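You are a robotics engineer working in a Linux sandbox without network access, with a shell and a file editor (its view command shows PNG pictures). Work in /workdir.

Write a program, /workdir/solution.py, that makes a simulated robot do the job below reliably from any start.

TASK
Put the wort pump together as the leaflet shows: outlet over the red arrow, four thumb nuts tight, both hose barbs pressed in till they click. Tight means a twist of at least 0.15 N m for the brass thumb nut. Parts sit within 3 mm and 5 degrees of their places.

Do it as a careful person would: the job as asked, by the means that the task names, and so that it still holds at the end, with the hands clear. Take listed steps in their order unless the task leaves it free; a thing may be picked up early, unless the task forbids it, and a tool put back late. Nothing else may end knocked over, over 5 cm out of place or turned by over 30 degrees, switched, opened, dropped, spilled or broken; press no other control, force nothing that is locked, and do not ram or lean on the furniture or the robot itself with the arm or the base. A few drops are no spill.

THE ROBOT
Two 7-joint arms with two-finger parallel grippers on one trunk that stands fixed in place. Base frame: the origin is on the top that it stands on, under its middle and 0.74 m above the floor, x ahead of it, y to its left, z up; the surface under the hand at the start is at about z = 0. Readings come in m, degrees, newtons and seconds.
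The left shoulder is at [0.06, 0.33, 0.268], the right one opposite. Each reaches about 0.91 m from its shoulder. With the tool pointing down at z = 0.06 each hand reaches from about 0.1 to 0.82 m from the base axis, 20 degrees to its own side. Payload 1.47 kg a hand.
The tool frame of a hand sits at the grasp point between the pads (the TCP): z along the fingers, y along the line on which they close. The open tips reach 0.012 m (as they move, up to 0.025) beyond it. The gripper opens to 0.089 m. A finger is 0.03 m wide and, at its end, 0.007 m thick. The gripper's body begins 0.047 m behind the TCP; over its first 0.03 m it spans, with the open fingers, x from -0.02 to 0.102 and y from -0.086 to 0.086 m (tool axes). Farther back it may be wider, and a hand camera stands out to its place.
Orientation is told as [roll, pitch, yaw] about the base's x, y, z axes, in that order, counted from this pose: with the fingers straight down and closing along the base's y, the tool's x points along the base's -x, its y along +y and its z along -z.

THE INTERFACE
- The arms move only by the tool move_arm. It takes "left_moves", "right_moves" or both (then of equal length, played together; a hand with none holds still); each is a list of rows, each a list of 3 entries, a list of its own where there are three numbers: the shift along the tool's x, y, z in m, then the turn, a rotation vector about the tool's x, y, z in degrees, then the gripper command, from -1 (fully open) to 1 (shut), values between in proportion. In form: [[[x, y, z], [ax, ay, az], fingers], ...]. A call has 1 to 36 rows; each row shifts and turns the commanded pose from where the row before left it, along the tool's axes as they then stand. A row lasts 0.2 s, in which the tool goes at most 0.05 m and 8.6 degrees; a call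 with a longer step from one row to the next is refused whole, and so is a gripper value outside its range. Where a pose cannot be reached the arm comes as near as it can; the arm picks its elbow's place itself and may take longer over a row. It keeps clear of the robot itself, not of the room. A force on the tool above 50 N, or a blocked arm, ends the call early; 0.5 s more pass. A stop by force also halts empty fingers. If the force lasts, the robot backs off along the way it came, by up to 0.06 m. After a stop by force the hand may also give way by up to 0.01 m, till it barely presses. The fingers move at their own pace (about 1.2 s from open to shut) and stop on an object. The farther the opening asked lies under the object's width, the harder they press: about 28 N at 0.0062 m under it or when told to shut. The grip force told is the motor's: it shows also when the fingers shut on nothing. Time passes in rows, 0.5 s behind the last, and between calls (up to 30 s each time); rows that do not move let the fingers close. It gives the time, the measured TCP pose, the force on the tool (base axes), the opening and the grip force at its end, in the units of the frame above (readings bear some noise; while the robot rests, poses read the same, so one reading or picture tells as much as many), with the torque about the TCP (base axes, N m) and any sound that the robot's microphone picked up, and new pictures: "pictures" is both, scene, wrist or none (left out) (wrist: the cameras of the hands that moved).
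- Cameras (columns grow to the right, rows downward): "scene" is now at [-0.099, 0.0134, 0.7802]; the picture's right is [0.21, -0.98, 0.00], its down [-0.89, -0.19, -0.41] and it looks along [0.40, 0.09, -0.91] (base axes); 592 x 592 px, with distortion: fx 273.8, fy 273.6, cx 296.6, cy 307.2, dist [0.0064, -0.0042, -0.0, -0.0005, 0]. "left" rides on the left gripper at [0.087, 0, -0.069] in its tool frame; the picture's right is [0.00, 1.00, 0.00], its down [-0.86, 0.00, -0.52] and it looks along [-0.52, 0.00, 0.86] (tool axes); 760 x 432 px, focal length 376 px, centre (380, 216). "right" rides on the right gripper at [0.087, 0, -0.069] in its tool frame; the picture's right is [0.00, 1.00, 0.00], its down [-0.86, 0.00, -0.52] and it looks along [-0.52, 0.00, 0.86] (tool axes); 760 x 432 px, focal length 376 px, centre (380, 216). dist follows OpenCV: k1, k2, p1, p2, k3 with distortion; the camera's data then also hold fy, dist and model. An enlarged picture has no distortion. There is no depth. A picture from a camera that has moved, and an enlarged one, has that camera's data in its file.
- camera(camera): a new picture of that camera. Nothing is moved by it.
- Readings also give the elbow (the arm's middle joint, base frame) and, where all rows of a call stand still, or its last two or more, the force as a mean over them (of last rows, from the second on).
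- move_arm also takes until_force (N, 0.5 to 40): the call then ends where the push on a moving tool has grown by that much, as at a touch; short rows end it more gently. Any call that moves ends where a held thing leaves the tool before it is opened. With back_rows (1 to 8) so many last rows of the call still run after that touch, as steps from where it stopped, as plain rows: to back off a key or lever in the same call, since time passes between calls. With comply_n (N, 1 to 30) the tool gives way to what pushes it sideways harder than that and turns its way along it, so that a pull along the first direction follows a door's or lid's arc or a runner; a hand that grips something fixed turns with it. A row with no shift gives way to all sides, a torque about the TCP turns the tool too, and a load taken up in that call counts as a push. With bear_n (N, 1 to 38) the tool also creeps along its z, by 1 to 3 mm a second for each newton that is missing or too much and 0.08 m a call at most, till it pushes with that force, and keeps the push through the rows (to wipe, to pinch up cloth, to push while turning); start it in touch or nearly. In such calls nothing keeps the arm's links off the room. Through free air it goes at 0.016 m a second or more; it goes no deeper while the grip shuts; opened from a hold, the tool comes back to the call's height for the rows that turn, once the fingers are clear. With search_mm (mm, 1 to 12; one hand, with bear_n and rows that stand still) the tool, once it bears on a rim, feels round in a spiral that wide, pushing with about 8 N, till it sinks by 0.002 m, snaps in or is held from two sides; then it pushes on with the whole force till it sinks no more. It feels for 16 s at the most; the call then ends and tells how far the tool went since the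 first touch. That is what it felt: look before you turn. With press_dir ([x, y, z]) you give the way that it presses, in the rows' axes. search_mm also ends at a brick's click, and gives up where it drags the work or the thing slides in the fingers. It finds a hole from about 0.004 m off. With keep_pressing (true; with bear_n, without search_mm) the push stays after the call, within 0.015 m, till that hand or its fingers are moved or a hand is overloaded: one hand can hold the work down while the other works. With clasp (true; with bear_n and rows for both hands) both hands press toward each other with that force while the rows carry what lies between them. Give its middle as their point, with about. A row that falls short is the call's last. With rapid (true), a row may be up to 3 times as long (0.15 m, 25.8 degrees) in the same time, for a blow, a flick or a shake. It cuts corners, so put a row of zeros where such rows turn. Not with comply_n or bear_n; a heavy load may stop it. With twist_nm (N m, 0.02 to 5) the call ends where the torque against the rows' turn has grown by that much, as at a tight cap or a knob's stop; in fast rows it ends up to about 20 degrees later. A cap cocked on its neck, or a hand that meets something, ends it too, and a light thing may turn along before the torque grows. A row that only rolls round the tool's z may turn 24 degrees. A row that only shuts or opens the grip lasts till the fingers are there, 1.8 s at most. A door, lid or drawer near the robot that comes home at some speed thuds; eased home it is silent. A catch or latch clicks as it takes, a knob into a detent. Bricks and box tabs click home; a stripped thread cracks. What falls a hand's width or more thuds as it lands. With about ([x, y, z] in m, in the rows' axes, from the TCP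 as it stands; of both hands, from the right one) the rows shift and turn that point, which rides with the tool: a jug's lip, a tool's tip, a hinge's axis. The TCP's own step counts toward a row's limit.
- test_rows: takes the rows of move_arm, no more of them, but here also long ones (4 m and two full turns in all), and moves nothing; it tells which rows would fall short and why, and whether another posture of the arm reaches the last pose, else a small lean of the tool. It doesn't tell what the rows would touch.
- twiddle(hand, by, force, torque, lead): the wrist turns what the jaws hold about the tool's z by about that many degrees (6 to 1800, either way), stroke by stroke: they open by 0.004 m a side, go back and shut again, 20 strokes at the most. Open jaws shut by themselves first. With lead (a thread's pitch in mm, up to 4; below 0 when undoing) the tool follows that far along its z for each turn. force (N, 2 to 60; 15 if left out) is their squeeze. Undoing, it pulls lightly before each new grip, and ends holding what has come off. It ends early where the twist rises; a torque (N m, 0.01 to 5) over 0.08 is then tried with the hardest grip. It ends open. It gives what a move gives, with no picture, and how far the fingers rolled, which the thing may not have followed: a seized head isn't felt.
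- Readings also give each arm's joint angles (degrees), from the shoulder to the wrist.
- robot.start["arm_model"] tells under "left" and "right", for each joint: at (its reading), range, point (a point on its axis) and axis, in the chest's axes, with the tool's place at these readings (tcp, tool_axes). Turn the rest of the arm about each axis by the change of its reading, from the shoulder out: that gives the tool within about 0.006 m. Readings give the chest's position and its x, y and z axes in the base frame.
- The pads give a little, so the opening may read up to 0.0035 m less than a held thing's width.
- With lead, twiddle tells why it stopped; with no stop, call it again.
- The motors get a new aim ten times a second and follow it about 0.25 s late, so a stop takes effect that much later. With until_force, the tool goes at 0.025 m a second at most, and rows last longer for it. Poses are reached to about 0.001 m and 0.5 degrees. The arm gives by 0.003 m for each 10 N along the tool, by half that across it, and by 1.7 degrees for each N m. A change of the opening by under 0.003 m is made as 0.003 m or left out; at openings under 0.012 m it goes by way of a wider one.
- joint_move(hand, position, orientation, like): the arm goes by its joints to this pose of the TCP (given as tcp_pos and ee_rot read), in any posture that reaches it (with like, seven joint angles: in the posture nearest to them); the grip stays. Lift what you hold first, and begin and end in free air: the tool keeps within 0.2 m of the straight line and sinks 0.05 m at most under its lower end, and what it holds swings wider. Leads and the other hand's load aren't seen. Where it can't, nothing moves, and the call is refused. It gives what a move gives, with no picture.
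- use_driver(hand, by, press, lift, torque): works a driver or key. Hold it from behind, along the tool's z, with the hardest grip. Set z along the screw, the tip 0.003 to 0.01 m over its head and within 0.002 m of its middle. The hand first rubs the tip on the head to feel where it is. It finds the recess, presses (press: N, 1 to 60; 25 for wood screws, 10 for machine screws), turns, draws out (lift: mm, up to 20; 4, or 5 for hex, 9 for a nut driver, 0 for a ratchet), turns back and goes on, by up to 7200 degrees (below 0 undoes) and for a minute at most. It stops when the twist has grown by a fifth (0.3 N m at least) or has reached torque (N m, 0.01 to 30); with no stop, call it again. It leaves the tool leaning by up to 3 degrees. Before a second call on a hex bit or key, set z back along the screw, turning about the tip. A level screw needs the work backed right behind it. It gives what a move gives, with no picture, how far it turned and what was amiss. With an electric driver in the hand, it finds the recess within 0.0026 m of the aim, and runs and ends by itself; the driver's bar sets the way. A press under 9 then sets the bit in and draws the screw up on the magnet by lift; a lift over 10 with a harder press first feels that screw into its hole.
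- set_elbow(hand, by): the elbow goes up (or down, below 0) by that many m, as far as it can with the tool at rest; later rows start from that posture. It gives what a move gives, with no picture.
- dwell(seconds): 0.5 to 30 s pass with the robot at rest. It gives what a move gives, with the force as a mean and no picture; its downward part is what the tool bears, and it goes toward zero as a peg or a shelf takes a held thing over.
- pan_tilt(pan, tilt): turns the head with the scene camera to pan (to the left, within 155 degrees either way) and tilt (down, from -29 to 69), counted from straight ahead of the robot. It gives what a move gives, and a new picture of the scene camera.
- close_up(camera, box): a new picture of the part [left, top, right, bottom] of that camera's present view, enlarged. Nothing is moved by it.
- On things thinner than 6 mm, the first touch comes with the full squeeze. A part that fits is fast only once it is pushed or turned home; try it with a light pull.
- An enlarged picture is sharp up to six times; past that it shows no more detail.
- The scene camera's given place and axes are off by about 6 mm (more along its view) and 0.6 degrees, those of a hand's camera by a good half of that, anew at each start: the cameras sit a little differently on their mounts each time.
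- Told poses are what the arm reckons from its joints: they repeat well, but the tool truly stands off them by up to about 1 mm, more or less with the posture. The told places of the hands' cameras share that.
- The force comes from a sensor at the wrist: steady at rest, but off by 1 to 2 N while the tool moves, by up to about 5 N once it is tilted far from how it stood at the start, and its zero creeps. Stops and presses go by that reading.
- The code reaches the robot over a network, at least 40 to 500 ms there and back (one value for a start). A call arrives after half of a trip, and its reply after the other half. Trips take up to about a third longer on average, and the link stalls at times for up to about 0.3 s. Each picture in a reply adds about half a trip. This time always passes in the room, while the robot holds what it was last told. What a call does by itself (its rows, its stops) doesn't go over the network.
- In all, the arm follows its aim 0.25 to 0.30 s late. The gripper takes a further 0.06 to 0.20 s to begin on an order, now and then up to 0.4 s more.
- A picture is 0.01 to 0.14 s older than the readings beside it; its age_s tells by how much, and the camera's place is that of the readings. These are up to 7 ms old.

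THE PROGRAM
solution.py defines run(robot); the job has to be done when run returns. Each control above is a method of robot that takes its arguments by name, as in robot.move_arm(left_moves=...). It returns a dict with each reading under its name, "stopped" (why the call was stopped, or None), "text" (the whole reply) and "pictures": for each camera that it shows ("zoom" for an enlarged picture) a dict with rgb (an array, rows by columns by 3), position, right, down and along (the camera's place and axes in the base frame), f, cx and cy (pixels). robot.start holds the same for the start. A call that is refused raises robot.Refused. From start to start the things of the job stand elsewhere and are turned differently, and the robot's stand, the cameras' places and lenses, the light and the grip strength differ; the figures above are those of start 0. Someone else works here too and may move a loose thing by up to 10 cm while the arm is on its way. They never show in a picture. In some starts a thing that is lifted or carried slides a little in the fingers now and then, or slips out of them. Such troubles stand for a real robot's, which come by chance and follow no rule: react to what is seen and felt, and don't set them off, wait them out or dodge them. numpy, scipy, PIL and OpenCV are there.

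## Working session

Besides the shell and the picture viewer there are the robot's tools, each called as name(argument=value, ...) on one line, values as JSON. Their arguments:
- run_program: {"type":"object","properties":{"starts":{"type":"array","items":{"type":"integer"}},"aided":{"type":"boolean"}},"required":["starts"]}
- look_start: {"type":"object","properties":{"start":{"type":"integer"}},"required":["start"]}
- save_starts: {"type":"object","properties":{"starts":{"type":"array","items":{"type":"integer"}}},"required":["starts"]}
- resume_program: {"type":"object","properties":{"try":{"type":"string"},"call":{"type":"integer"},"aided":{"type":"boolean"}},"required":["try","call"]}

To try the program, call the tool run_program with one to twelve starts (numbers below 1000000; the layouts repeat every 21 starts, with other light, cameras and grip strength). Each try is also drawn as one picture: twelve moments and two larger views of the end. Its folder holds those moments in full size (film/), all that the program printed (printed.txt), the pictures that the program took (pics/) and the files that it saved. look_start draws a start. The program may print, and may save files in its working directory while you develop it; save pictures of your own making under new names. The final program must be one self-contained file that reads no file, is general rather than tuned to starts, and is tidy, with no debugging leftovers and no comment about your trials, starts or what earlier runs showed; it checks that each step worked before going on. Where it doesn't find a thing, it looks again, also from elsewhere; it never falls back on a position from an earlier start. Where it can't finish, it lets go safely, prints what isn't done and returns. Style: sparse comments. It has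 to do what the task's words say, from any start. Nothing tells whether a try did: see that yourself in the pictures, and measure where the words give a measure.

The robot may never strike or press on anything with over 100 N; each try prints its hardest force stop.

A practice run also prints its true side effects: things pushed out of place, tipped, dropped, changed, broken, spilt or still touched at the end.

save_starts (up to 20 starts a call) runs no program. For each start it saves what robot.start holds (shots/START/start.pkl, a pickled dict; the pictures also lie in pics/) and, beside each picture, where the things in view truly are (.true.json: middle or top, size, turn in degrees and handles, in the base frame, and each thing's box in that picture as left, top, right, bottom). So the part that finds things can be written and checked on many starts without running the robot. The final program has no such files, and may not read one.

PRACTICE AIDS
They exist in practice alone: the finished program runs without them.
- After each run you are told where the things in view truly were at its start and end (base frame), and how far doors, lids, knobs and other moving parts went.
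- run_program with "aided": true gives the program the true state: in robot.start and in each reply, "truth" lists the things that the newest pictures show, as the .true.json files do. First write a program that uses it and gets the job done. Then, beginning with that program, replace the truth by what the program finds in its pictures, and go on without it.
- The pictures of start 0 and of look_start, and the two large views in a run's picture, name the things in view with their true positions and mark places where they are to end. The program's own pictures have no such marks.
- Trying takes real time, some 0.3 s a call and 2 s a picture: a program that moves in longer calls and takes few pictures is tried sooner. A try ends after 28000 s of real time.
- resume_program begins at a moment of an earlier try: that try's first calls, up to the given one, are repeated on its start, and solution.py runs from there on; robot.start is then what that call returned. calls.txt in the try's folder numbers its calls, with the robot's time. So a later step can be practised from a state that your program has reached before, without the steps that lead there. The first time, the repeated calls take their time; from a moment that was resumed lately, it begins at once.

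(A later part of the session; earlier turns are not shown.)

```bash
cd /workdir; cat src/70_plan.py
```

```text
# ---------------------------------------------------------------- choosing a grasp

# kind: width where it is gripped, height of the finger tips on it, least and most height from which it is let go
GRIPS = {
    "housing": (0.058, 0.030, 0.0, 0.0),
    "shaft": (0.008, 0.040, 0.005, 0.006),
    "washer": (0.022, 0.0003, 0.0, 0.038),
    "impeller": (0.040, 0.0095, 0.0, 0.03),
    "seal": (0.0087, 0.0022, 0.0, 0.0065),
    "sleeve": (0.014, 0.004, 0.0, 0.018),
    "cover": (0.024, 0.011, 0.0, 0.0),
    "nut": (0.0224, 0.005, 0.0, 0.001),
    "red barb": (0.022, 0.0135, 0.0, 0.005),
    "blue barb": (0.022, 0.0135, 0.0, 0.005),
}
PAD = 0.015
SEAL_WALL, SHAFT_TIP, STUD_TIP = 0.0246, 0.117, 0.131
PICK_BACK, SEAT_RISE = 0.05, 0.075
PICK_PLAY, SEAT_PLAY = 0.010, 0.005
NUT_OPEN, NUT_TIPS = 0.031, 0.127
BARB_ENDS = [(0.013, 0.036), (0.013, 0.006)]
NIP_OPEN, NIP_TIPS = 0.02, 0.1128


@dataclass
class Hold:
    """How a part sits in the jaws: its frame in the tool's."""
    T: np.ndarray
    width: float
    cost: float = 0.0
    failures: int = 0

    @property
    def lean(self):
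        return float(np.degrees(np.arccos(np.clip(-self.T[2, 2], -1, 1))))


@dataclass
class Way:
    """A way for a hand to come down on a part, or with one."""
    hand: Hand
    hold: Hold
    tool: np.ndarray
    postures: np.ndarray
    merit: float
    drop: float = 0.0


def tool_over(yaw, lean, width, beside, height):
    """A tool frame whose pads have their lowest corner at this height and this far beside the z axis."""
    R, side = tool_axes(yaw, lean), 1 if lean >= 0 else -1
    return frame(R, yawed(yaw) @ (side * beside, 0, height) - R @ (-side * PAD, 0, tip_reach(width)))


def upright_holds(part):
    """Holds from the part's top, with the finger tips as low as its thin rim needs and the ground allows."""
    width, tips = GRIPS[part.kind][:2]
    thin = part.kind in ("washer", "impeller")
    on_pedestal = part.kind == "washer" and abs(part.T[2, 3] - LOOKS["washer"][3]) < 0.002
    ground = -0.005 if on_pedestal else 0.0003 if part.kind == "washer" else 0.0018
    yaws = {"housing": (0, 15, -15, 180, 165, 195), "cover": (0, 22, 45, 68)}.get(part.kind, (0,))
    leaning = [(lean, max(PAD - 0.0004 * abs(lean), 0.004) * np.cos(np.radians(lean)), 0.012 * abs(lean))
               for lean in (0, 12, -12, 25, -25, 40, 47, 55, 70)]
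    for lean, beside, cost in leaning + [(0, PAD + side, 0.35) for side in (0.009, -0.009) if width < 0.03]:
        beside = min(beside, 0.006) if thin and lean else beside
        corner = tips - thin * beside * np.tan(np.radians(abs(lean)))
        cost += 150 * max(ground - corner, 0) * (part.kind == "washer")
        for yaw in yaws:
            tool = tool_over(yaw, lean, width, beside, max(corner, ground))
            if part.kind != "seal":
                yield Hold(inverse(tool), width, cost)
            elif cost == 0:
                yield from (Hold(inverse(shifted(tool, (0, side, 0))), width) for side in (SEAL_WALL, -SEAL_WALL))


def lying_holds(part):
    """Holds across a part that lies on its side, and from end to end."""
    width, tips = GRIPS[part.kind][:2]
    radius, length = LOOKS[part.kind][4], part.shape.height
    rest = frame(ON_SIDE, radius * UP)
    for yaw, lean, cost in [(0, a, 0.008 * abs(a - 55)) for a in (55, 45, 65, 30, 15, 0, -12)] + [
            (180, a, 0.46 + 0.02 * abs(a)) for a in (0, -12, 15, 30, 50)]:
        slope = np.radians(abs(lean) + 0.01)
        gentle = min(2 * PAD * np.cos(slope), (radius - 0.002) / np.tan(slope))
        toward_foot = gentle if (yaw == 0) == (lean >= 0) else (radius - 0.002) * np.tan(slope)
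        for slide in (0, 0.004, -0.01):
            tool = shifted(tool_over(yaw, lean, width, 0, 0.002), (tips + slide + toward_foot, 0, 0))
            yield Hold(inverse(tool) @ rest, width, cost + 30 * abs(slide))
    for yaw in (90, -90):
        for lean, beside in [(a, PAD - 0.00028 * abs(a)) for a in (0, -12, 15, 30, 50)] + [(0, 0.004), (0, 0.026)]:
            tool = shifted(tool_over(yaw, lean, length, beside, 0.002), (length / 2, 0, 0))
            yield Hold(inverse(tool) @ rest, length, 0.8 + 0.2 * (beside != PAD))


def slanting_holds(part):
    """Holds across a round part, from whatever side of it is up."""
    width, tips = GRIPS[part.kind][:2]
    grip = UP * (part.shape.height / 2 if part.kind == "shaft" else tips + 0.005)
    for lean in [a for a in range(-165, 181, 15) if abs(abs(a) - part.tilt) < 62]:
        R = tool_axes(0, lean)
        for beside in (0, 0.009, -0.009):
            tool = frame(R, grip - R @ (beside, 0, tip_reach(width) - 0.005))
            yield Hold(inverse(tool), width, 0.6 + 0.004 * abs(abs(lean) - part.tilt) + 10 * abs(beside))


def awkward_holds(part):
    """Holds that only serve to get a lying part out of a tight place: by any stretch of it, from any side."""
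    width, tips = GRIPS[part.kind][:2]
    stretches = [(width, tips + 0.005)] + BARB_ENDS * ("barb" in part.kind)
    sides = [(width, height, yawed(roll) @ tool_axes(0, sign * lean), abs(roll)) for (width, height), roll, sign, lean
             in product(stretches, range(-24, 25, 8), (1, -1), range(30, 151, 12))]
    sides += [(part.shape.height, part.shape.height / 2, yawed(roll) @ ON_SIDE.T @ tool_axes(yaw, 0), 20)
              for roll, yaw in product(range(-60, 61, 10), (90, -90))]
    for (width, height, R, cost), beside in product(sides, (0, 0.006, -0.006, 0.0115, -0.0115)):
        tool, balls = frame(R, height * UP - R @ (beside, 0, tip_reach(width) - 0.004)), hand_balls(width + 0.001)
        if gap_to_solids(placed_balls([tool], balls), balls[:, 3], part.shape.solids)[0] > -0.0005:
            yield Hold(inverse(tool), width, 0.005 * cost + 10 * abs(beside))


def lies_flat(part):
    return abs(part.tilt - 90) < 8 and bool(LOOKS[part.kind][4])


def holds_on(part):
    if part.tilt < 20 or part.kind in ("housing", "cover", "seal", "washer"):
        return list(upright_holds(part))
    if lies_flat(part):
        return list(lying_holds(part))
    return list(slanting_holds(part)) + list(upright_holds(part)) * (part.tilt < 90)


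def spins(kind, T):
    """Frames in which a part looks and rests just as in this one, for jaws that close about level."""
    shape = SHAPES[kind]
    slanted = abs(T[2, 2]) < 0.85 and not shape.symmetry
    frames = [T @ frame(yawed(a)) for a in range(0, 360, 180 if slanted else shape.symmetry or 15)]
    return frames + [F @ frame(turn((1, 0, 0), 180), UP * shape.height) for F in frames if slanted and kind in REVERSIBLE]


class Planner(World):
    def lift_for(self, part, hold):
        """How far a part has to rise to come free."""
        if part.bottom > 0.05:
            return max(STUD_TIP + 0.004 - part.bottom, 0.018)
        if part.tilt < 20 and part.kind == "shaft":
            return 0.03
        return 0.006 if part.tilt < 20 and hold.lean > 30 else 0.018

    def ways_to_take(self, hand, part, hold):
        """Ways to take the part with this hold, the best first."""
        tools, lift = np.array([T @ inverse(hold.T) for T in spins(part.kind, part.T)]), self.lift_for(part, hold)
        balls = hand_balls(hold.width + PICK_PLAY, hold.width)
        merits, postures = self.reach(hand, tools, balls, lift, PICK_BACK, part)
        way_out = part.middle + lift * UP - PICK_BACK * np.array([0, 0.4, 0.7, 1])[:, None] * tools[:, None, :3, 2]
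        room = gap_to_solids(way_out.reshape(-1, 1, 3), np.array([part.shape.radius]), self.around(part)).reshape(-1, 4)
        merits -= 0.6 * (room.min(1) < np.minimum(room[:, 0], 0) - 0.001) + 9 * (tools[:, 2, 2] > -0.2)
        return [Way(hand, hold, tools[k], postures[k], merits[k] - hold.cost)
                for k in np.argsort(-merits) if merits[k] > -5]

    def takes(self, part, family=holds_on):
        """Each hand's best few ways to take a part, whatever is to become of it."""
        best, holds = [], list(family(part))
        for hand in self.hands:
            ways = [way for hold in holds for way in self.ways_to_take(hand, part, hold)[:1]]
            best += sorted(ways, key=lambda way: -way.merit)[:3 if part.tilt < 100 else None]
        if family is holds_on and lies_flat(part) and (not best or self.variety > 0.15):
            best += self.takes(part, awkward_holds)
        return best

    def ways_to_put(self, hand, kind, hold, place, least, most):
        """Ways to bring a part with this hold as near above a place as the fingers can go, within these heights."""
        balls = hand_balls(hold.width + SEAT_PLAY, hold.width)
        tools = np.array([shifted(T @ inverse(hold.T), least * UP) for T in spins(kind, place)])
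        drops, solids = np.full(len(tools), least), self.solids() + [TABLE]
        while True:
            lacking = 0.0008 - gap_to_solids(placed_balls(tools, balls), balls[:, 3], solids)
            rise = np.minimum(np.maximum(lacking, 0.0005) * (lacking > 0), most - drops)
            if rise.max() < 1e-6:
                break
            tools[:, 2, 3] += rise
            drops += rise
        merits, postures = self.reach(hand, tools, balls, SEAT_RISE - drops.min())
        merits -= 25 * (drops - drops.min())
        return [Way(hand, hold, tools[k], postures[k], merits[k], drops[k])
                for k in np.argsort(-merits) if np.isfinite(merits[k])]

    def ways_to_seat(self, hand, kind, hold, seat):
        width, _, least, most = GRIPS[kind]
        if hold.width != width or hold.lean > 95:
            return []
        most = min(most, SHAFT_TIP - 0.0015 - seat[2, 3]) if kind == "washer" else most
        return self.ways_to_put(hand, kind, hold, self.motor.T @ seat, least, most)

    def direct_plan(self, part, seat, known):
        """The best way to take a part so that the same hand can seat it; known keeps the ways to seat it."""
        best = None
        for hold in sorted(holds_on(part), key=lambda hold: hold.cost):
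            for hand in self.hands if best is None or best.merit < 1.7 - hold.cost else []:
                key = hand.name, hold.T.round(4).tobytes()
                ways = self.ways_to_take(hand, part, hold) if known.get(key, True) else []
                if ways and key not in known:
                    with self.without(part):
                        known[key] = self.ways_to_seat(hand, part.kind, hold, seat)
                if ways and known[key]:
                    ways[0].merit += known[key][0].merit - 0.15 * (not hand.calibrated)
                    best = ways[0] if best is None or ways[0].merit > best.merit else best
        return best

    def free_spots(self, part):
        """Places on the bench with room for the part, well apart, the handiest for both arms first."""
        spots = self.spots[~self.unseen] * (1, 1, 0)
        room = gap_to_solids(spots[:, None] + 0.01 * UP, np.zeros(1), self.solids())
        reaches = np.array([np.linalg.norm(spots - hand.arm.base, axis=1) for hand in self.hands])
        inner = np.abs(apply(inverse(self.bench), spots)[:, :2] + (BENCH[0] / 2, 0)) < np.array(BENCH) / 2 - 0.08
        merit = (3 * np.minimum(room, 0.08) - np.abs(reaches - 0.45).max(0)
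                 - 0.5 * np.linalg.norm(spots - self.motor.T[:3, 3], axis=1))
        chosen = []
        for k in np.argsort(-merit):
            if (len(chosen) < 12 and inner[k].all() and room[k] > 1.8 * part.shape.radius + 0.02
                    and all(np.linalg.norm(spots[k] - spot) > 0.07 for spot in chosen)):
                chosen.append(spots[k])
        return chosen

    def layovers(self, part, spot):
        """Frames in which the part can be set down on a spot. One that is upside down is laid on its side first."""
        R, yaws = np.eye(3), part.shape.symmetry
        if part.kind == "shaft" or "barb" in part.kind or part.tilt > 75 and part.kind in ("nut", "sleeve"):
            R, yaws = ON_SIDE, 360
        elif part.kind == "impeller" and part.tilt > 100:
            R, yaws = turn((0, 1, 0), 87), 360
        middle = spot - UP * Part(part.kind, posed(part.kind, R, np.zeros(3))).bottom
        return [posed(part.kind, yawed(yaw) @ R, middle) for yaw in range(0, max(yaws, 1), 45)]

    def relay_plan(self, part, seat, known):
        """A way to take a part, and a place to set it down from which it can be seated."""
        takes, best = self.takes(part), None
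        with self.without(part):
            for tried, spot in enumerate(self.free_spots(part) if takes else []):
                for place in self.layovers(part, spot):
                    puts = [(way.merit + put.merit, way) for way in takes
                            for put in self.ways_to_put(way.hand, part.kind, way.hold, place, 0.0, 0.006)[:1]]
                    onward = self.direct_plan(Part(part.kind, place), seat, known) if puts else None
                    if onward:
                        merit, way = max(puts, key=lambda put: put[0])
                        if best is None or merit + onward.merit > best[0]:
                            best = merit + onward.merit, way, place
                if best and tried:
                    break
        return best and best[1:]

    def clearing_plan(self, part):
        """A loose part that keeps the hands from this one, and a way to take it."""
        others = [other for other in self.parts if other.seat is None and other not in (part, self.board)]
        count = len(self.takes(part))
        for other in sorted(others, key=lambda other: np.linalg.norm(other.middle - part.middle))[:3]:
            with self.without(other):
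                freed = len(self.takes(part)) > count
            ways = self.takes(other) if freed else []
            if ways:
                return other, max(ways, key=lambda way: way.merit)
        return None

    def ways_from_above(self, hand, point, balls):
        """Ways to bring the upright tool down to a point."""
        tools = [frame(tool_axes(yaw), point) for yaw in range(0, 360, 15)]
        merits, postures = self.reach(hand, tools, balls, SEAT_RISE)
        return [Way(hand, None, tools[k], postures[k], merits[k] - 0.3 * (not hand.calibrated))
                for k in np.flatnonzero(np.isfinite(merits))]

    def screwing_plan(self, nut):
        """The way to a nut from which the hand can roll farthest, with the postures of that roll, 12 degrees apart."""
        balls = hand_balls(NUT_OPEN, GRIPS["nut"][0])
        balls[:3, 3] += 0.008
        point = apply(self.motor.T, (*nut.seat[:2, 3], NUT_TIPS + tip_reach(GRIPS["nut"][0])))
        options, solids = [], self.solids() + [TABLE]
        for hand in self.hands:
            ways = self.ways_from_above(hand, point, balls)
            sweep, free = [np.array([way.postures[1] for way in ways])], []
            for roll in range(12, 265, 12) if ways else ():
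                q, reached = hand.arm.solve(np.array([way.tool for way in ways]) @ frame(yawed(roll)), sweep[-1])
                links, fingers, slack = self.leeway(hand, q, balls, solids)
                sweep.append(q)
                free.append(reached & (links > 0.015) & (fingers > 0) & (slack > 10))
            for k, way in enumerate(ways):
                steps = np.cumprod(np.array(free)[:, k]).sum() // 2 * 2
                way.postures = np.vstack([way.postures[0], np.array(sweep)[:steps + 1, k]])
                options += [(way.merit + 0.06 * steps, way, 12 * steps)] * int(steps >= 4)
        if not options:
            raise Setback("no room to turn the nut")
        return max(options, key=lambda option: option[0])[1:]

    def nipping_plan(self, lean):
        """The way to the shaft's tip on which the jaws close along its lean."""
        point = apply(self.motor.T, (0, 0, NIP_TIPS + tip_reach(GRIPS["shaft"][0])))
        ways = [way for hand in self.hands for way in self.ways_from_above(hand, point, hand_balls(NIP_OPEN, 0.008))]
        if not ways:
            raise Setback("no way to the shaft's tip")
        return max(ways, key=lambda way: way.merit + abs(way.tool[:3, 1] @ unit(lean)))

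    def pressing_plan(self, barb):
        point = apply(barb.T, (0, 0, barb.shape.height + 0.005 + tip_reach(0)))
        ways = [way for hand in self.hands for way in self.ways_from_above(hand, point, hand_balls(0))]
        if not ways:
            raise Setback(f"no way to press on the {barb.kind}")
        return max(ways, key=lambda way: way.merit)
```

```bash
cd /workdir; cat src/80_handle.py src/90_job.py
```

```text
# ---------------------------------------------------------------- taking and placing

def nearest_turn(kind, place, hold, tool):
    """The tool frame nearest to this one that puts the held part in its place."""
    now = inverse(place) @ tool @ hold.T
    yaw = np.degrees(np.arctan2(now[1, 0] - now[0, 1], now[0, 0] + now[1, 1]))
    symmetry = SHAPES[kind].symmetry
    yaw = symmetry * round(yaw / symmetry) if symmetry else yaw
    return place @ frame(yawed(yaw)) @ inverse(hold.T)


def likeliest_shift(shift, ray, radius):
    """One picture tells depth poorly: put a seen shift, along its line of sight, where it is likeliest."""
    depth = shift @ ray
    across = shift - depth * ray
    slid = np.linalg.norm(across) > (0.0013 if across[2] < 0 else 0.0026)
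    weights = np.array([1, 1, 0.04 if slid else 1]) / 0.0007 ** 2
    trust = (radius / 2e-5) ** 2
    depth = (trust * depth - weights @ (across * ray)) / (trust + weights @ ray ** 2)
    return (across + depth * ray) * (1 if slid else 0.6)


class Handler(Planner):
    def measure(self, hand, part):
        """Find a loose part closely, in an enlarged picture."""
        shape = part.shape
        view = self.look(hand, part.middle, 1.3 * max(2.9 * shape.radius, shape.height) + 0.016).behind(self.around(part))
        match, T = align(view, shape, part.T, 0.008)
        if shape.symmetry == 360:
            mask = colour_masks(view)[LOOKS[part.kind][0]][0]
            trials = [align(view, shape, T @ frame(yawed(yaw)), 0.003) for yaw in range(0, 360, 90)]
            match, T = max(trials, key=lambda trial: trial[0] * overlap(view, Part(part.kind, trial[1]), mask) ** 2)
        share, T = fit(view, shape, T, yaw_spread(shape, T), reach=0.002)
        dbg("measure", part.kind, round(match, 2), round(share, 2), T[:3, 3].round(4), round(heading(T[:3, 0]), 1))
        keep(view, shape, T, "measure")
        if share < 0.35:
            part.score, part.doubtful = 0.5 * part.score, True
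            raise Setback(f"the {part.kind} does not look as it should")
        part.T, part.located = T, True

    def take(self, part, way):
        hand, hold = way.hand, way.hold
        self.travel(hand, way.postures[0], way.postures[1:])
        self.note(self.look(hand), hand)
        if part not in self.parts or np.linalg.norm(part.middle - apply(way.tool @ hold.T, part.shape.middle)) > 0.03:
            raise Setback(f"the {part.kind} is no longer there")
        self.line(hand, opening=hold.width + PICK_PLAY)
        self.measure(hand, part)
        ways = [w for w in self.ways_to_take(hand, part, hold) if angle_between(w.tool, way.tool) < 20]
        if not ways:
            raise Setback(f"the {part.kind} lies otherwise than it seemed")
        tool = min(ways, key=lambda w: angle_between(w.tool, way.tool)).tool
        above = shifted(tool, self.lift_for(part, hold) * UP)
        self.line(hand, above @ frame(p=(0, 0, -0.6 * PICK_BACK)))
        part.doubtful = True
        try:
            self.glide(hand, above, 0.005)
            self.glide(hand, shifted(tool, -0.0008 * UP * (part.kind == "washer")), 0.004, touch=0.002)
            self.grip(hand, part, hold)
            stopped = self.line(hand, above, step=0.006, until_force=14)["stopped"]
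            self.check_load(hand)
            if stopped and "force" in stopped:
                hand.load = hand.hold = None
                self.parts.append(part)
                raise Setback(f"the {part.kind} does not come free")
        finally:
            if not hand.load:
                self.line(hand, opening=hold.width + PICK_PLAY)
                self.line(hand, above, step=0.008)
            self.line(hand, above @ frame(p=(0, 0, -PICK_BACK)), step=0.015)
        self.check_load(hand)

    def grip(self, hand, part, hold):
        self.line(hand, opening=0)
        if not self.holds(hand, hold.width):
            self.dead_ends.append(hand.aim)
            raise Setback(f"the jaws did not close on the {part.kind}")
        self.parts.remove(part)
        middle = part.shape.middle
        offset = (apply(inverse(self.pose(hand)), part.middle) - apply(hold.T, middle)) * (1, 0, 1)
        hand.load, hand.hold = part, Hold(shifted(hold.T, offset), hold.width)

    def measure_load(self, hand):
        """Find how the part sits in the jaws, and tell whether it has moved there."""
        shape, tool, middle = hand.load.shape, self.pose(hand), hand.load.shape.middle
        T, axes = tool @ hand.hold.T, tool[:3, :3]
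        view = self.look(hand, apply(T, middle), 1.25 * max(2.9 * shape.radius, shape.height) + 0.014)
        starts = [align(view, shape, nudged(T, np.array([0, 0, 0, 0, tilt, 0]), axes, middle), 0.009, tool[:3, 0])
                  for tilt in (0, 5, -5, 10, -10, 16, -16, 23, -23)]
        spin = 1.5 * bool(shape.symmetry)
        level_share, straight = fit(view, shape, starts[0][1], (0.002, 0.0005, 0.002, 0, 0, spin), axes, 0.002)
        share, tilted = fit(view, shape, max(starts, key=lambda start: start[0])[1],
                            (0.002, 0.0005, 0.002, 0.4, 2.5, spin), axes, 0.002)
        seen = straight if level_share > 0.8 * share else tilted
        shift = apply(seen, middle) - apply(T, middle)
        likeliest = likeliest_shift(shift, unit(apply(seen, middle) - view.eye), shape.radius)
        dbg("in hand", hand.load.kind, round(level_share, 2), round(share, 2), "shift", (axes.T @ shift * 1000).round(1), (axes.T @ likeliest * 1000).round(1), "turn", *[(axes.T @ Rotation.from_matrix(X[:3, :3] @ T[:3, :3].T).as_rotvec(degrees=True)).round(1) for X in (seen, tilted)])
        keep(view, shape, seen, "load")
        if max(level_share, share) < 0.3:
            self.line(hand)
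            self.check_load(hand)
            hand.hold.failures += 1
            raise Setback(f"the {hand.load.kind} does not show in the jaws as it should")
        hand.hold.T = inverse(tool) @ shifted(seen, likeliest - shift)
        return np.linalg.norm(likeliest) > 0.002 or angle_between(seen, T) > 3

    def load_solids(self, hand, margin):
        return Part(hand.load.kind, self.pose(hand) @ hand.hold.T).solids(margin) if hand.load else []

    def pump_in_view(self, hand):
        towards = apply(inverse(self.pose(hand)) @ self.motor.T, (0, 0, 0.11)) - CAMERA_AT
        return unit(towards) @ CAMERA_LOOK > np.cos(np.radians(24))

    def pump_shows(self, hand, tool):
        """The share of the pump's edges that would show past the load from this tool frame."""
        eye = apply(tool, CAMERA_AT)
        points = apply(self.motor.T, Stack(self.fitted).edges(apply(inverse(self.motor.T), eye))[0])
        ahead = unit(points - eye) @ tool[:3, :3] @ CAMERA_LOOK > np.cos(np.radians(31))
        blockers = finger_solids(tool, hand.hold.width) + Part(hand.load.kind, tool @ hand.hold.T).solids(0.002)
        return (ahead & ~hidden(blockers, eye, points)).mean()

    def peek(self, hand):
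        """Find the pump from a little way off, and come back."""
        home = self.joints(hand)
        tools = [shifted(hand.aim, yawed(yaw) @ (far, 0, 0.03)) for yaw in range(0, 360, 30) for far in (0.06, 0.11)]
        merits, postures = self.reach(hand, tools, self.balls(hand))
        merits += [4 * self.pump_shows(hand, tool) for tool in tools]
        if np.isfinite(merits.max()):
            self.travel(hand, postures[np.argmax(merits), 0])
            self.sight_pump(hand)
            self.travel(hand, home)

    def sight_pump(self, hand):
        """Find the pump closely, as this hand reckons places in its present posture."""
        view = self.look(hand, apply(self.motor.T, (0, 0, 0.1)), 0.15).behind(self.load_solids(hand, 0.002))
        self.move_motor(self.match_pump(view, self.doubt))
        self.doubt = 0.012

    def let_go(self, hand, place):
        """Open the jaws a little and rise clear of the part."""
        part, width, hand.load, hand.hold = Part(hand.load.kind, place, 1.0), hand.hold.width, None, None
        self.line(hand, opening=width + SEAT_PLAY)
        self.rise(hand)
        return part

    def set_down(self, hand, places):
        """Put the held part on the first of these places that the hand can get to."""
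        for place in places:
            for way in self.ways_to_put(hand, hand.load.kind, hand.hold, place, 0.0, 0.008)[:1]:
                self.travel(hand, way.postures[0], way.postures[1:])
                self.line(hand, shifted(way.tool, 0.025 * UP), step=0.02)
                self.line(hand, shifted(way.tool, -0.0005 * UP), step=0.0025, until_force=4)
                self.check_load(hand)
                part = self.let_go(hand, place)
                part.doubtful = part.tilt > 20 and not lies_flat(part)
                self.fallen.add(part.kind)
                return self.parts.append(part)
        raise Setback(f"no way to set the {hand.load.kind} down")

    def put_aside(self, hand):
        part = hand.load
        self.set_down(hand, [T for spot in self.free_spots(part) for T in self.layovers(part, spot)])


# ---------------------------------------------------------------- the job

@dataclass
class Step:
    """A part, its seat on the motor, and the heights above that where it meets its guide and where it comes to rest."""
    kind: str
    seat_mm: tuple
    entry: float
    proud: float = 0.0
    part: Part = None
    turned: float = 0.0
    clicks: int = 0

    @property
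    def rest(self):
        return frame(p=np.array(self.seat_mm) / 1000 + self.proud * UP)


def leaflet_steps():
    return [Step("housing", (0, 0, 66), 0.043), Step("shaft", (0, 0, 69), 0.012), Step("washer", (0, 0, 78), 0.039),
            Step("impeller", (0, 0, 83), 0.034), Step("washer", (0, 0, 106), 0.011), Step("seal", (0, 0, 106), 0.006),
            *(Step("sleeve", (x, y, 94), 0.037) for x, y in STUDS_MM), Step("cover", (0, 0, 112), 0.019),
            *(Step("nut", (x, y, 120), 0.011, 0.006) for x, y in STUDS_MM),
            Step("blue barb", (0, 0, 128), 0.012, 0.0015), Step("red barb", (62, 0, 104), 0.012, 0.0015)]


TRIES = 14
NUT_PITCH, NUT_TWIST = 0.001, 0.245
BARB_PUSHES = (24, 33)
SHAFT_LEAN = 0.0012


class Job(Handler):
    def __init__(self, robot):
        super().__init__(robot)
        self.steps = leaflet_steps()

    def persist(self, action, *arguments):
        """Try an action till it works, choosing the arms' ways more freely each time."""
        for tried in range(TRIES):
            self.variety = min(0.04 * tried, 0.3)
            try:
                return action(*arguments)
            except Exception as why:
                dbg("SETBACK", why, "" if isinstance(why, Setback) else _tb.format_exc())
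                if tried == TRIES - 1:
                    raise
                print(f"Trying again: {why}.")

    def do(self, step):
        self.dead_ends, step.clicks = [], self.clicks
        self.persist(self.advance, step)

    def advance(self, step):
        if self.stale:
            self.resurvey()
        if step.part is None:
            self.mount(step)
        if step.turned < 500:
            self.confirm(step)
        if step.kind == "nut":
            self.tighten(step)
        elif step.proud:
            self.press_home(step)

    # ---- bringing a part to its seat

    def mount(self, step):
        hand = self.holder(step)
        if not hand and step.kind == "cover":
            self.straighten_shaft()
        hand = hand or self.fetch(step.kind, step.rest)
        try:
            self.insert(hand, step)
            self.deliver(step, self.let_go(hand, self.motor.T @ step.rest))
        except Setback:
            near = self.astray.get(step.kind, (np.zeros(3),))[0]
            if not hand.load and np.linalg.norm((near - (self.motor.T @ step.rest)[:3, 3])[:2]) < 0.02:
                self.deliver(step, Part(step.kind, self.motor.T @ step.rest))
            raise

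    def deliver(self, step, part):
        step.part, part.seat = part, step.rest
        self.parts.append(part)

    def holder(self, step):
        """The hand that holds a part which it can seat, if there is one. Any other load is put aside."""
        for hand in [hand for hand in self.hands if hand.load]:
            self.check_load(hand)
            if (hand.load.kind == step.kind and hand.hold.failures < 2
                    and self.ways_to_seat(hand, step.kind, hand.hold, step.rest)):
                return hand
            self.put_aside(hand)
        return None

    def fetch(self, kind, seat):
        """Get a part of this kind into a hand that can seat it."""
        for _ in range(5):
            self.search(kind)
            parts, known = self.loose(kind)[:self.wanted(kind)], {}
            parts = [part for part in parts if part.bottom > 0.05 and self.variety < 0.25] or parts
            plans = [(way, part, None) for part in parts for way in [self.direct_plan(part, seat, known)] if way]
            for part in parts:
                plan = None if plans else self.relay_plan(part, seat, known)
                plans += [(plan[0], part, plan[1])] if plan else []
            if not plans:
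                self.make_room(parts)
                continue
            way, part, layover = max(plans, key=lambda plan: plan[0].merit)
            dbg("plan", kind, part.middle.round(3), round(part.tilt), way.hand.name, "lean", round(way.hold.lean), "merit", round(way.merit, 2), layover is not None)
            if not way.hand.calibrated:
                self.calibrate(way.hand)
                continue
            self.take(part, way)
            if layover is None:
                return way.hand
            self.set_down(way.hand, [layover])
        raise Setback(f"the {kind} could not be brought to the pump")

    def make_room(self, parts):
        """Where there is no way to take any of these parts: make sure how they lie, else move a neighbour aside."""
        for part in parts:
            if not part.located:
                part.doubtful = True
                return
        for part in parts:
            neighbour, way = self.clearing_plan(part) or (None, None)
            if way and neighbour.doubtful:
                return self.settle_doubts(neighbour.kind)
            if way and not way.hand.calibrated:
                return self.calibrate(way.hand)
            if way:
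                self.take(neighbour, way)
                return self.put_aside(way.hand)
            part.doubtful = True
        raise Setback(f"no way to take the {parts[0].kind}")

    def hover(self, hand, step):
        """Bring the held part over its seat, and measure how it is held."""
        for _ in range(3):
            ways = self.ways_to_seat(hand, step.kind, hand.hold, step.rest)
            if not ways:
                break
            self.travel(hand, ways[0].postures[0], ways[0].postures[1:])
            if not self.measure_load(hand):
                return ways[0]
        hand.hold.failures += 1
        raise Setback(f"no way to seat the {step.kind} as it is held")

    def insert(self, hand, step):
        way, entry = self.hover(hand, step), step.entry - step.proud
        height = hand.aim[2, 3]
        try:
            if self.pump_in_view(hand) and self.pump_shows(hand, hand.aim) > 0.2:
                self.sight_pump(hand)
            else:
                self.peek(hand)
            place = self.motor.T @ step.rest
            if step.kind in ("washer", "impeller"):
                place = shifted(place, self.shaft_lean(hand))
            tool = nearest_turn(step.kind, place, hand.hold, self.pose(hand))
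            self.glide(hand, shifted(tool, (entry + 0.004) * UP), 0.005)
            self.lower(hand, tool, way.drop, entry)
        except Setback:
            self.withdraw(hand, height)
            raise

    def shaft_in(self, view):
        """How well the tip of the shaft shows in a view, and how far it stands off the pump's axis."""
        shaft = next(part for part in self.fitted if part.kind == "shaft")
        view = view.behind(self.around(shaft))
        match, T = align(view, shaft.shape, shaft.T, 0.003)
        share, T = fit(view, shaft.shape, T, (0.002, 0.002, 0, 0, 0, 0), reach=0.0008)
        dbg("shaft", round(match, 2), round(share, 2), ((T - shaft.T)[:3, 3] * 1000).round(2))
        keep(view, shaft.shape, T, "shaft")
        return share > 0.4, (T - shaft.T)[:3, 3] * (share > 0.4)

    def shaft_lean(self, hand):
        view = self.look(hand, apply(self.motor.T, (0, 0, 0.11)), 0.04)
        return self.shaft_in(view.behind(self.load_solids(hand, 0.001)))[1]

    def straighten_shaft(self):
        """The cover's socket only finds a shaft that stands about straight, so nip its tip if it leans."""
        for _ in range(2):
            hand = self.face_pump(self.motor)
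            self.sight_pump(hand)
            lean = self.shaft_lean(hand)
            if np.linalg.norm(lean) < SHAFT_LEAN:
                return
            way = self.nipping_plan(lean)
            with self.down_at(way, NIP_OPEN) as tool:
                self.glide(way.hand, tool, 0.004, touch=0.002)
                self.line(way.hand, opening=0)

    def lower(self, hand, tool, drop, entry):
        """Bring the part down to within drop of its seat, feeling for the way wherever it catches."""
        kind, goal = hand.load.kind, shifted(tool, (drop - 0.001 if drop else -0.002) * UP)
        enough = np.clip(entry - drop - 0.0006, -0.0002, 0.005 if entry > 0.03 else 0.0024)
        misses, before = 0, np.inf

        def gap():
            self.check_load(hand)
            dbg("lowered", kind, ((self.pose(hand) - tool)[:3, 3] * 1000).round(1), "drop", round(drop, 4))
            return self.pose(hand)[2, 3] - tool[2, 3] - drop

        while misses < 3:
            self.line(hand, goal, step=0.003, until_force=6)
            left = gap()
            if left > max(enough, before - 0.001):
                self.line(hand, bear_n=6 if "barb" in kind else 9, search_mm=3, press_dir=(-tool[2, :3]).tolist())
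                before, left = left, gap()
                goal[:2, 3] = self.pose(hand)[:2, 3]
                if left > max(enough, before - 0.0015):
                    misses, goal[:2, 3] = misses + 1, tool[:2, 3] + self.random.normal(0, 0.0005, 2)
                    self.line(hand, shifted(hand.aim, 0.003 * UP))
                    self.line(hand, frame(goal[:3, :3], (*goal[:2, 3], hand.aim[2, 3])), step=0.001, until_force=6)
                elif drop and left < -0.002:
                    self.line(hand, goal, step=0.003)
            if left < enough:
                return
            before = left
        raise Setback(f"the {kind} does not go down to its seat")

    def withdraw(self, hand, height):
        """Lift the part off the pump again; where it sticks, leave it there to be taken anew."""
        if not hand.load:
            self.line(hand, opening=self.width(hand) + SEAT_PLAY)
        above = shifted(hand.aim, max(height - hand.aim[2, 3], 0) * UP)
        stopped = self.line(hand, above, step=0.005, until_force=12)["stopped"]
        self.check_load(hand)
        if hand.load:
            hand.hold.failures += 1
        if hand.load and stopped:
            self.parts.append(self.let_go(hand, self.pose(hand) @ hand.hold.T))
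            self.parts[-1].doubtful = True

    def face_pump(self, part, anew=False):
        """A hand whose camera looks at the pump, and at this part of it."""
        hand = min(self.hands, key=lambda hand: np.linalg.norm(hand.aim[:3, 3] - part.middle))
        if not anew and hand.calibrated and self.pump_in_view(hand) and hand.aim[2, 3] < 0.3:
            return hand
        hand = self.face(apply(self.motor.T, (0, 0, 0.11)), 0.17, (10, 25), part.halo())
        if not hand:
            raise Setback("no camera can look at the pump")
        return hand

    def shows_seated(self, hand, step):
        part = step.part
        view = self.look(hand, apply(self.motor.T, (0, 0, 0.11)), 0.14)
        try:
            self.move_motor(self.match_pump(view, self.doubt))
        except Setback:
            return False
        if part.kind == "impeller":
            orange = colour_masks(view)["orange"][0][silhouette(view, part.solids())]
            return orange.any() and orange.mean() > 0.25 and self.shaft_in(view)[0]
        view = view.behind(self.around(part))
        heights = np.arange(0, step.entry + 0.004, 0.002)
        matches = [align(view, part.shape, shifted(part.T, z * UP), 0)[0] for z in heights]
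        dbg("confirm", step.kind, np.round(matches, 2).tolist())
        keep(view, part.shape, part.T, "confirm")
        return max(matches[:2]) > max(0.4, 0.96 * max(matches))

    def confirm(self, step):
        """Make sure by pictures that the part is on its seat. If it is not, it counts as loose again."""
        part = step.part
        if not any(self.shows_seated(self.face_pump(part, anew), step) for anew in (False, True)):
            found, seat = self.locate(part), self.motor.T @ step.rest
            off = apply(inverse(seat), part.middle) - part.shape.middle
            askew = angle_between(part.T, seat) if part.shape.symmetry == 360 else part.tilt
            if not found or np.hypot(*off[:2]) > 0.003 or not -0.002 - step.proud < off[2] < 0.0025 or askew > 5:
                step.part = part.seat = None
                if not found:
                    self.miss(part)
                raise Setback(f"the {step.kind} is not on its seat")
            part.T = seat
        self.stale = False

    # ---- fastening

    @contextmanager
    def down_at(self, way, opening):
        """Go to just above the way's end, give that end as the hand reckons it from there, and leave it afterwards."""
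        hand, end = way.hand, apply(inverse(self.motor.T), way.tool[:3, 3])
        if not hand.calibrated:
            self.calibrate(hand)
        self.line(hand, opening=opening)
        self.travel(hand, way.postures[0], way.postures[1:])
        self.sight_pump(hand)
        tool = frame(way.tool[:3, :3], apply(self.motor.T, end))
        self.line(hand, shifted(tool, 0.025 * UP))
        try:
            yield tool
        finally:
            self.line(hand, opening=opening)
            self.rise(hand)

    def seated(self, step):
        step.proud = 0.0
        step.part.seat = step.rest
        self.move_motor(self.motor.T)

    def tighten(self, step):
        way, span = self.screwing_plan(step.part)
        dbg("screw", way.hand.name, span, round(way.merit, 2), way.postures[1].round(), way.postures[-1].round())
        with self.down_at(way, NUT_OPEN) as tool:
            self.glide(way.hand, tool, 0.004)
            self.screw(way.hand, step, span)
        self.seated(step)

    def roll(self, hand, by, pace, **options):
        """Turn the held nut, following its thread."""
        count, lead = int(np.ceil(by / pace)), 1.3 * NUT_PITCH / 360
        rows = [[[0, 0, lead * by / count], [0, 0, by / count], 1]] * count
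        return self.play(hand, rows, hand.aim @ frame(yawed(by), (0, 0, lead * by)), **options)

    def can_roll(self, hand, by):
        rows = [[[0, 0, 0], [0, 0, 24], grip_for(hand.opening)]] * int(by // 24)
        return "fall short" not in self.call("test_rows", **{hand.name + "_moves": rows})["text"]

    def regrip(self, hand, home, rolled):
        """Open, roll back to the start of the stroke, and shut again."""
        back, count = (inverse(hand.aim) @ home)[:3, 3], int(abs(rolled) // 24.01) + 1
        still, opened = [0, 0, 0], grip_for(NUT_OPEN)
        rows = [[(yawed(rolled * i / count) @ back / count).tolist(), [0, 0, -rolled / count], opened]
                for i in range(count)]
        self.play(hand, [[still, still, opened], *rows, [still, still, 1]], home)

    def screw(self, hand, step, span):
        """Turn the nut stroke by stroke: fast till it is nearly down, slowly till it is snug, then bit by bit."""
        while span > 48 and not self.can_roll(hand, span):
            span -= 48
        home, thread = hand.aim, 360 * step.proud / NUT_PITCH
        rolled, snug, nudges, at_rest = 0.0, False, 0, [self.read(hand, "wrist_torque")[2]]
        self.line(hand, opening=0)
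        while step.turned < thread + 800:
            if rolled > span - 6:
                self.regrip(hand, home, rolled)
                rolled = 0.0
                at_rest.append(self.read(hand, "wrist_torque")[2])
            if not self.holds(hand, GRIPS["nut"][0]):
                raise Setback("the jaws did not close on the nut")
            free = thread - 100 - step.turned
            if snug:
                self.roll(hand, 6, 6)
            else:
                by, pace = (min(span - rolled, free), 24) if free > 12 else (span - rolled, 8)
                snug = bool(self.roll(hand, by, pace, twist_nm=0.12)["stopped"])
            now = wrap(heading((inverse(home) @ hand.aim)[:3, 0]) - span / 2) + span / 2
            step.turned, rolled = step.turned + now - rolled, min(now, span)
            twist = self.read(hand, "wrist_torque")[2] - np.median(at_rest)
            dbg("stroke", round(step.turned), snug, self.read(hand, "wrist_force"), round(twist, 2))
            if SHORT: return
            nudges = (nudges + 1) * snug
            if twist > NUT_TWIST and step.turned < thread - 500:
                raise Setback("the nut sticks before it is down")
            if twist > NUT_TWIST:
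                return
            snug = snug and (nudges < 8 or twist > 0.08)
        raise Setback("the nut turns without getting tight")

    def press_home(self, step):
        """Push the barb in with the shut fingers till it clicks."""
        way = self.pressing_plan(step.part)
        hand = way.hand
        with self.down_at(way, 0) as tool:
            self.line(hand, shifted(tool, 0.012 * UP))
            if not self.line(hand, shifted(tool, -0.012 * UP), step=0.003, until_force=4)["stopped"]:
                raise Setback(f"the {step.kind} is not there to be pressed")
            for force in BARB_PUSHES:
                self.play(hand, [[[0, 0, 0], [0, 0, 0], 1]] * 6, hand.aim, bear_n=force)
                dbg("press", force, ((self.pose(hand) - tool)[:3, 3] * 1000).round(1), self.clicks - step.clicks)
                if self.clicks > step.clicks:
                    break
            else:
                raise Setback(f"the {step.kind} did not click")
        self.line(hand, opening=NUT_OPEN)
        self.seated(step)

    def stand_down(self):
        for hand in self.hands:
            if hand.load:
                self.put_aside(hand)
            self.park(hand)


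def run(robot):
    job = Job(robot)
    undone = list(job.steps)
    try:
        job.persist(job.survey)
        while undone:
            job.do(undone[0])
            undone.pop(0)
    except Exception as why:
        print(f"Giving up: {why}. Not done: {', '.join(step.kind for step in undone)}.")
    try:
        job.persist(job.stand_down)
    except Exception as why:
        print(f"The arms could not be put away: {why}.")
    if not undone:
        print("The pump is assembled.")
```

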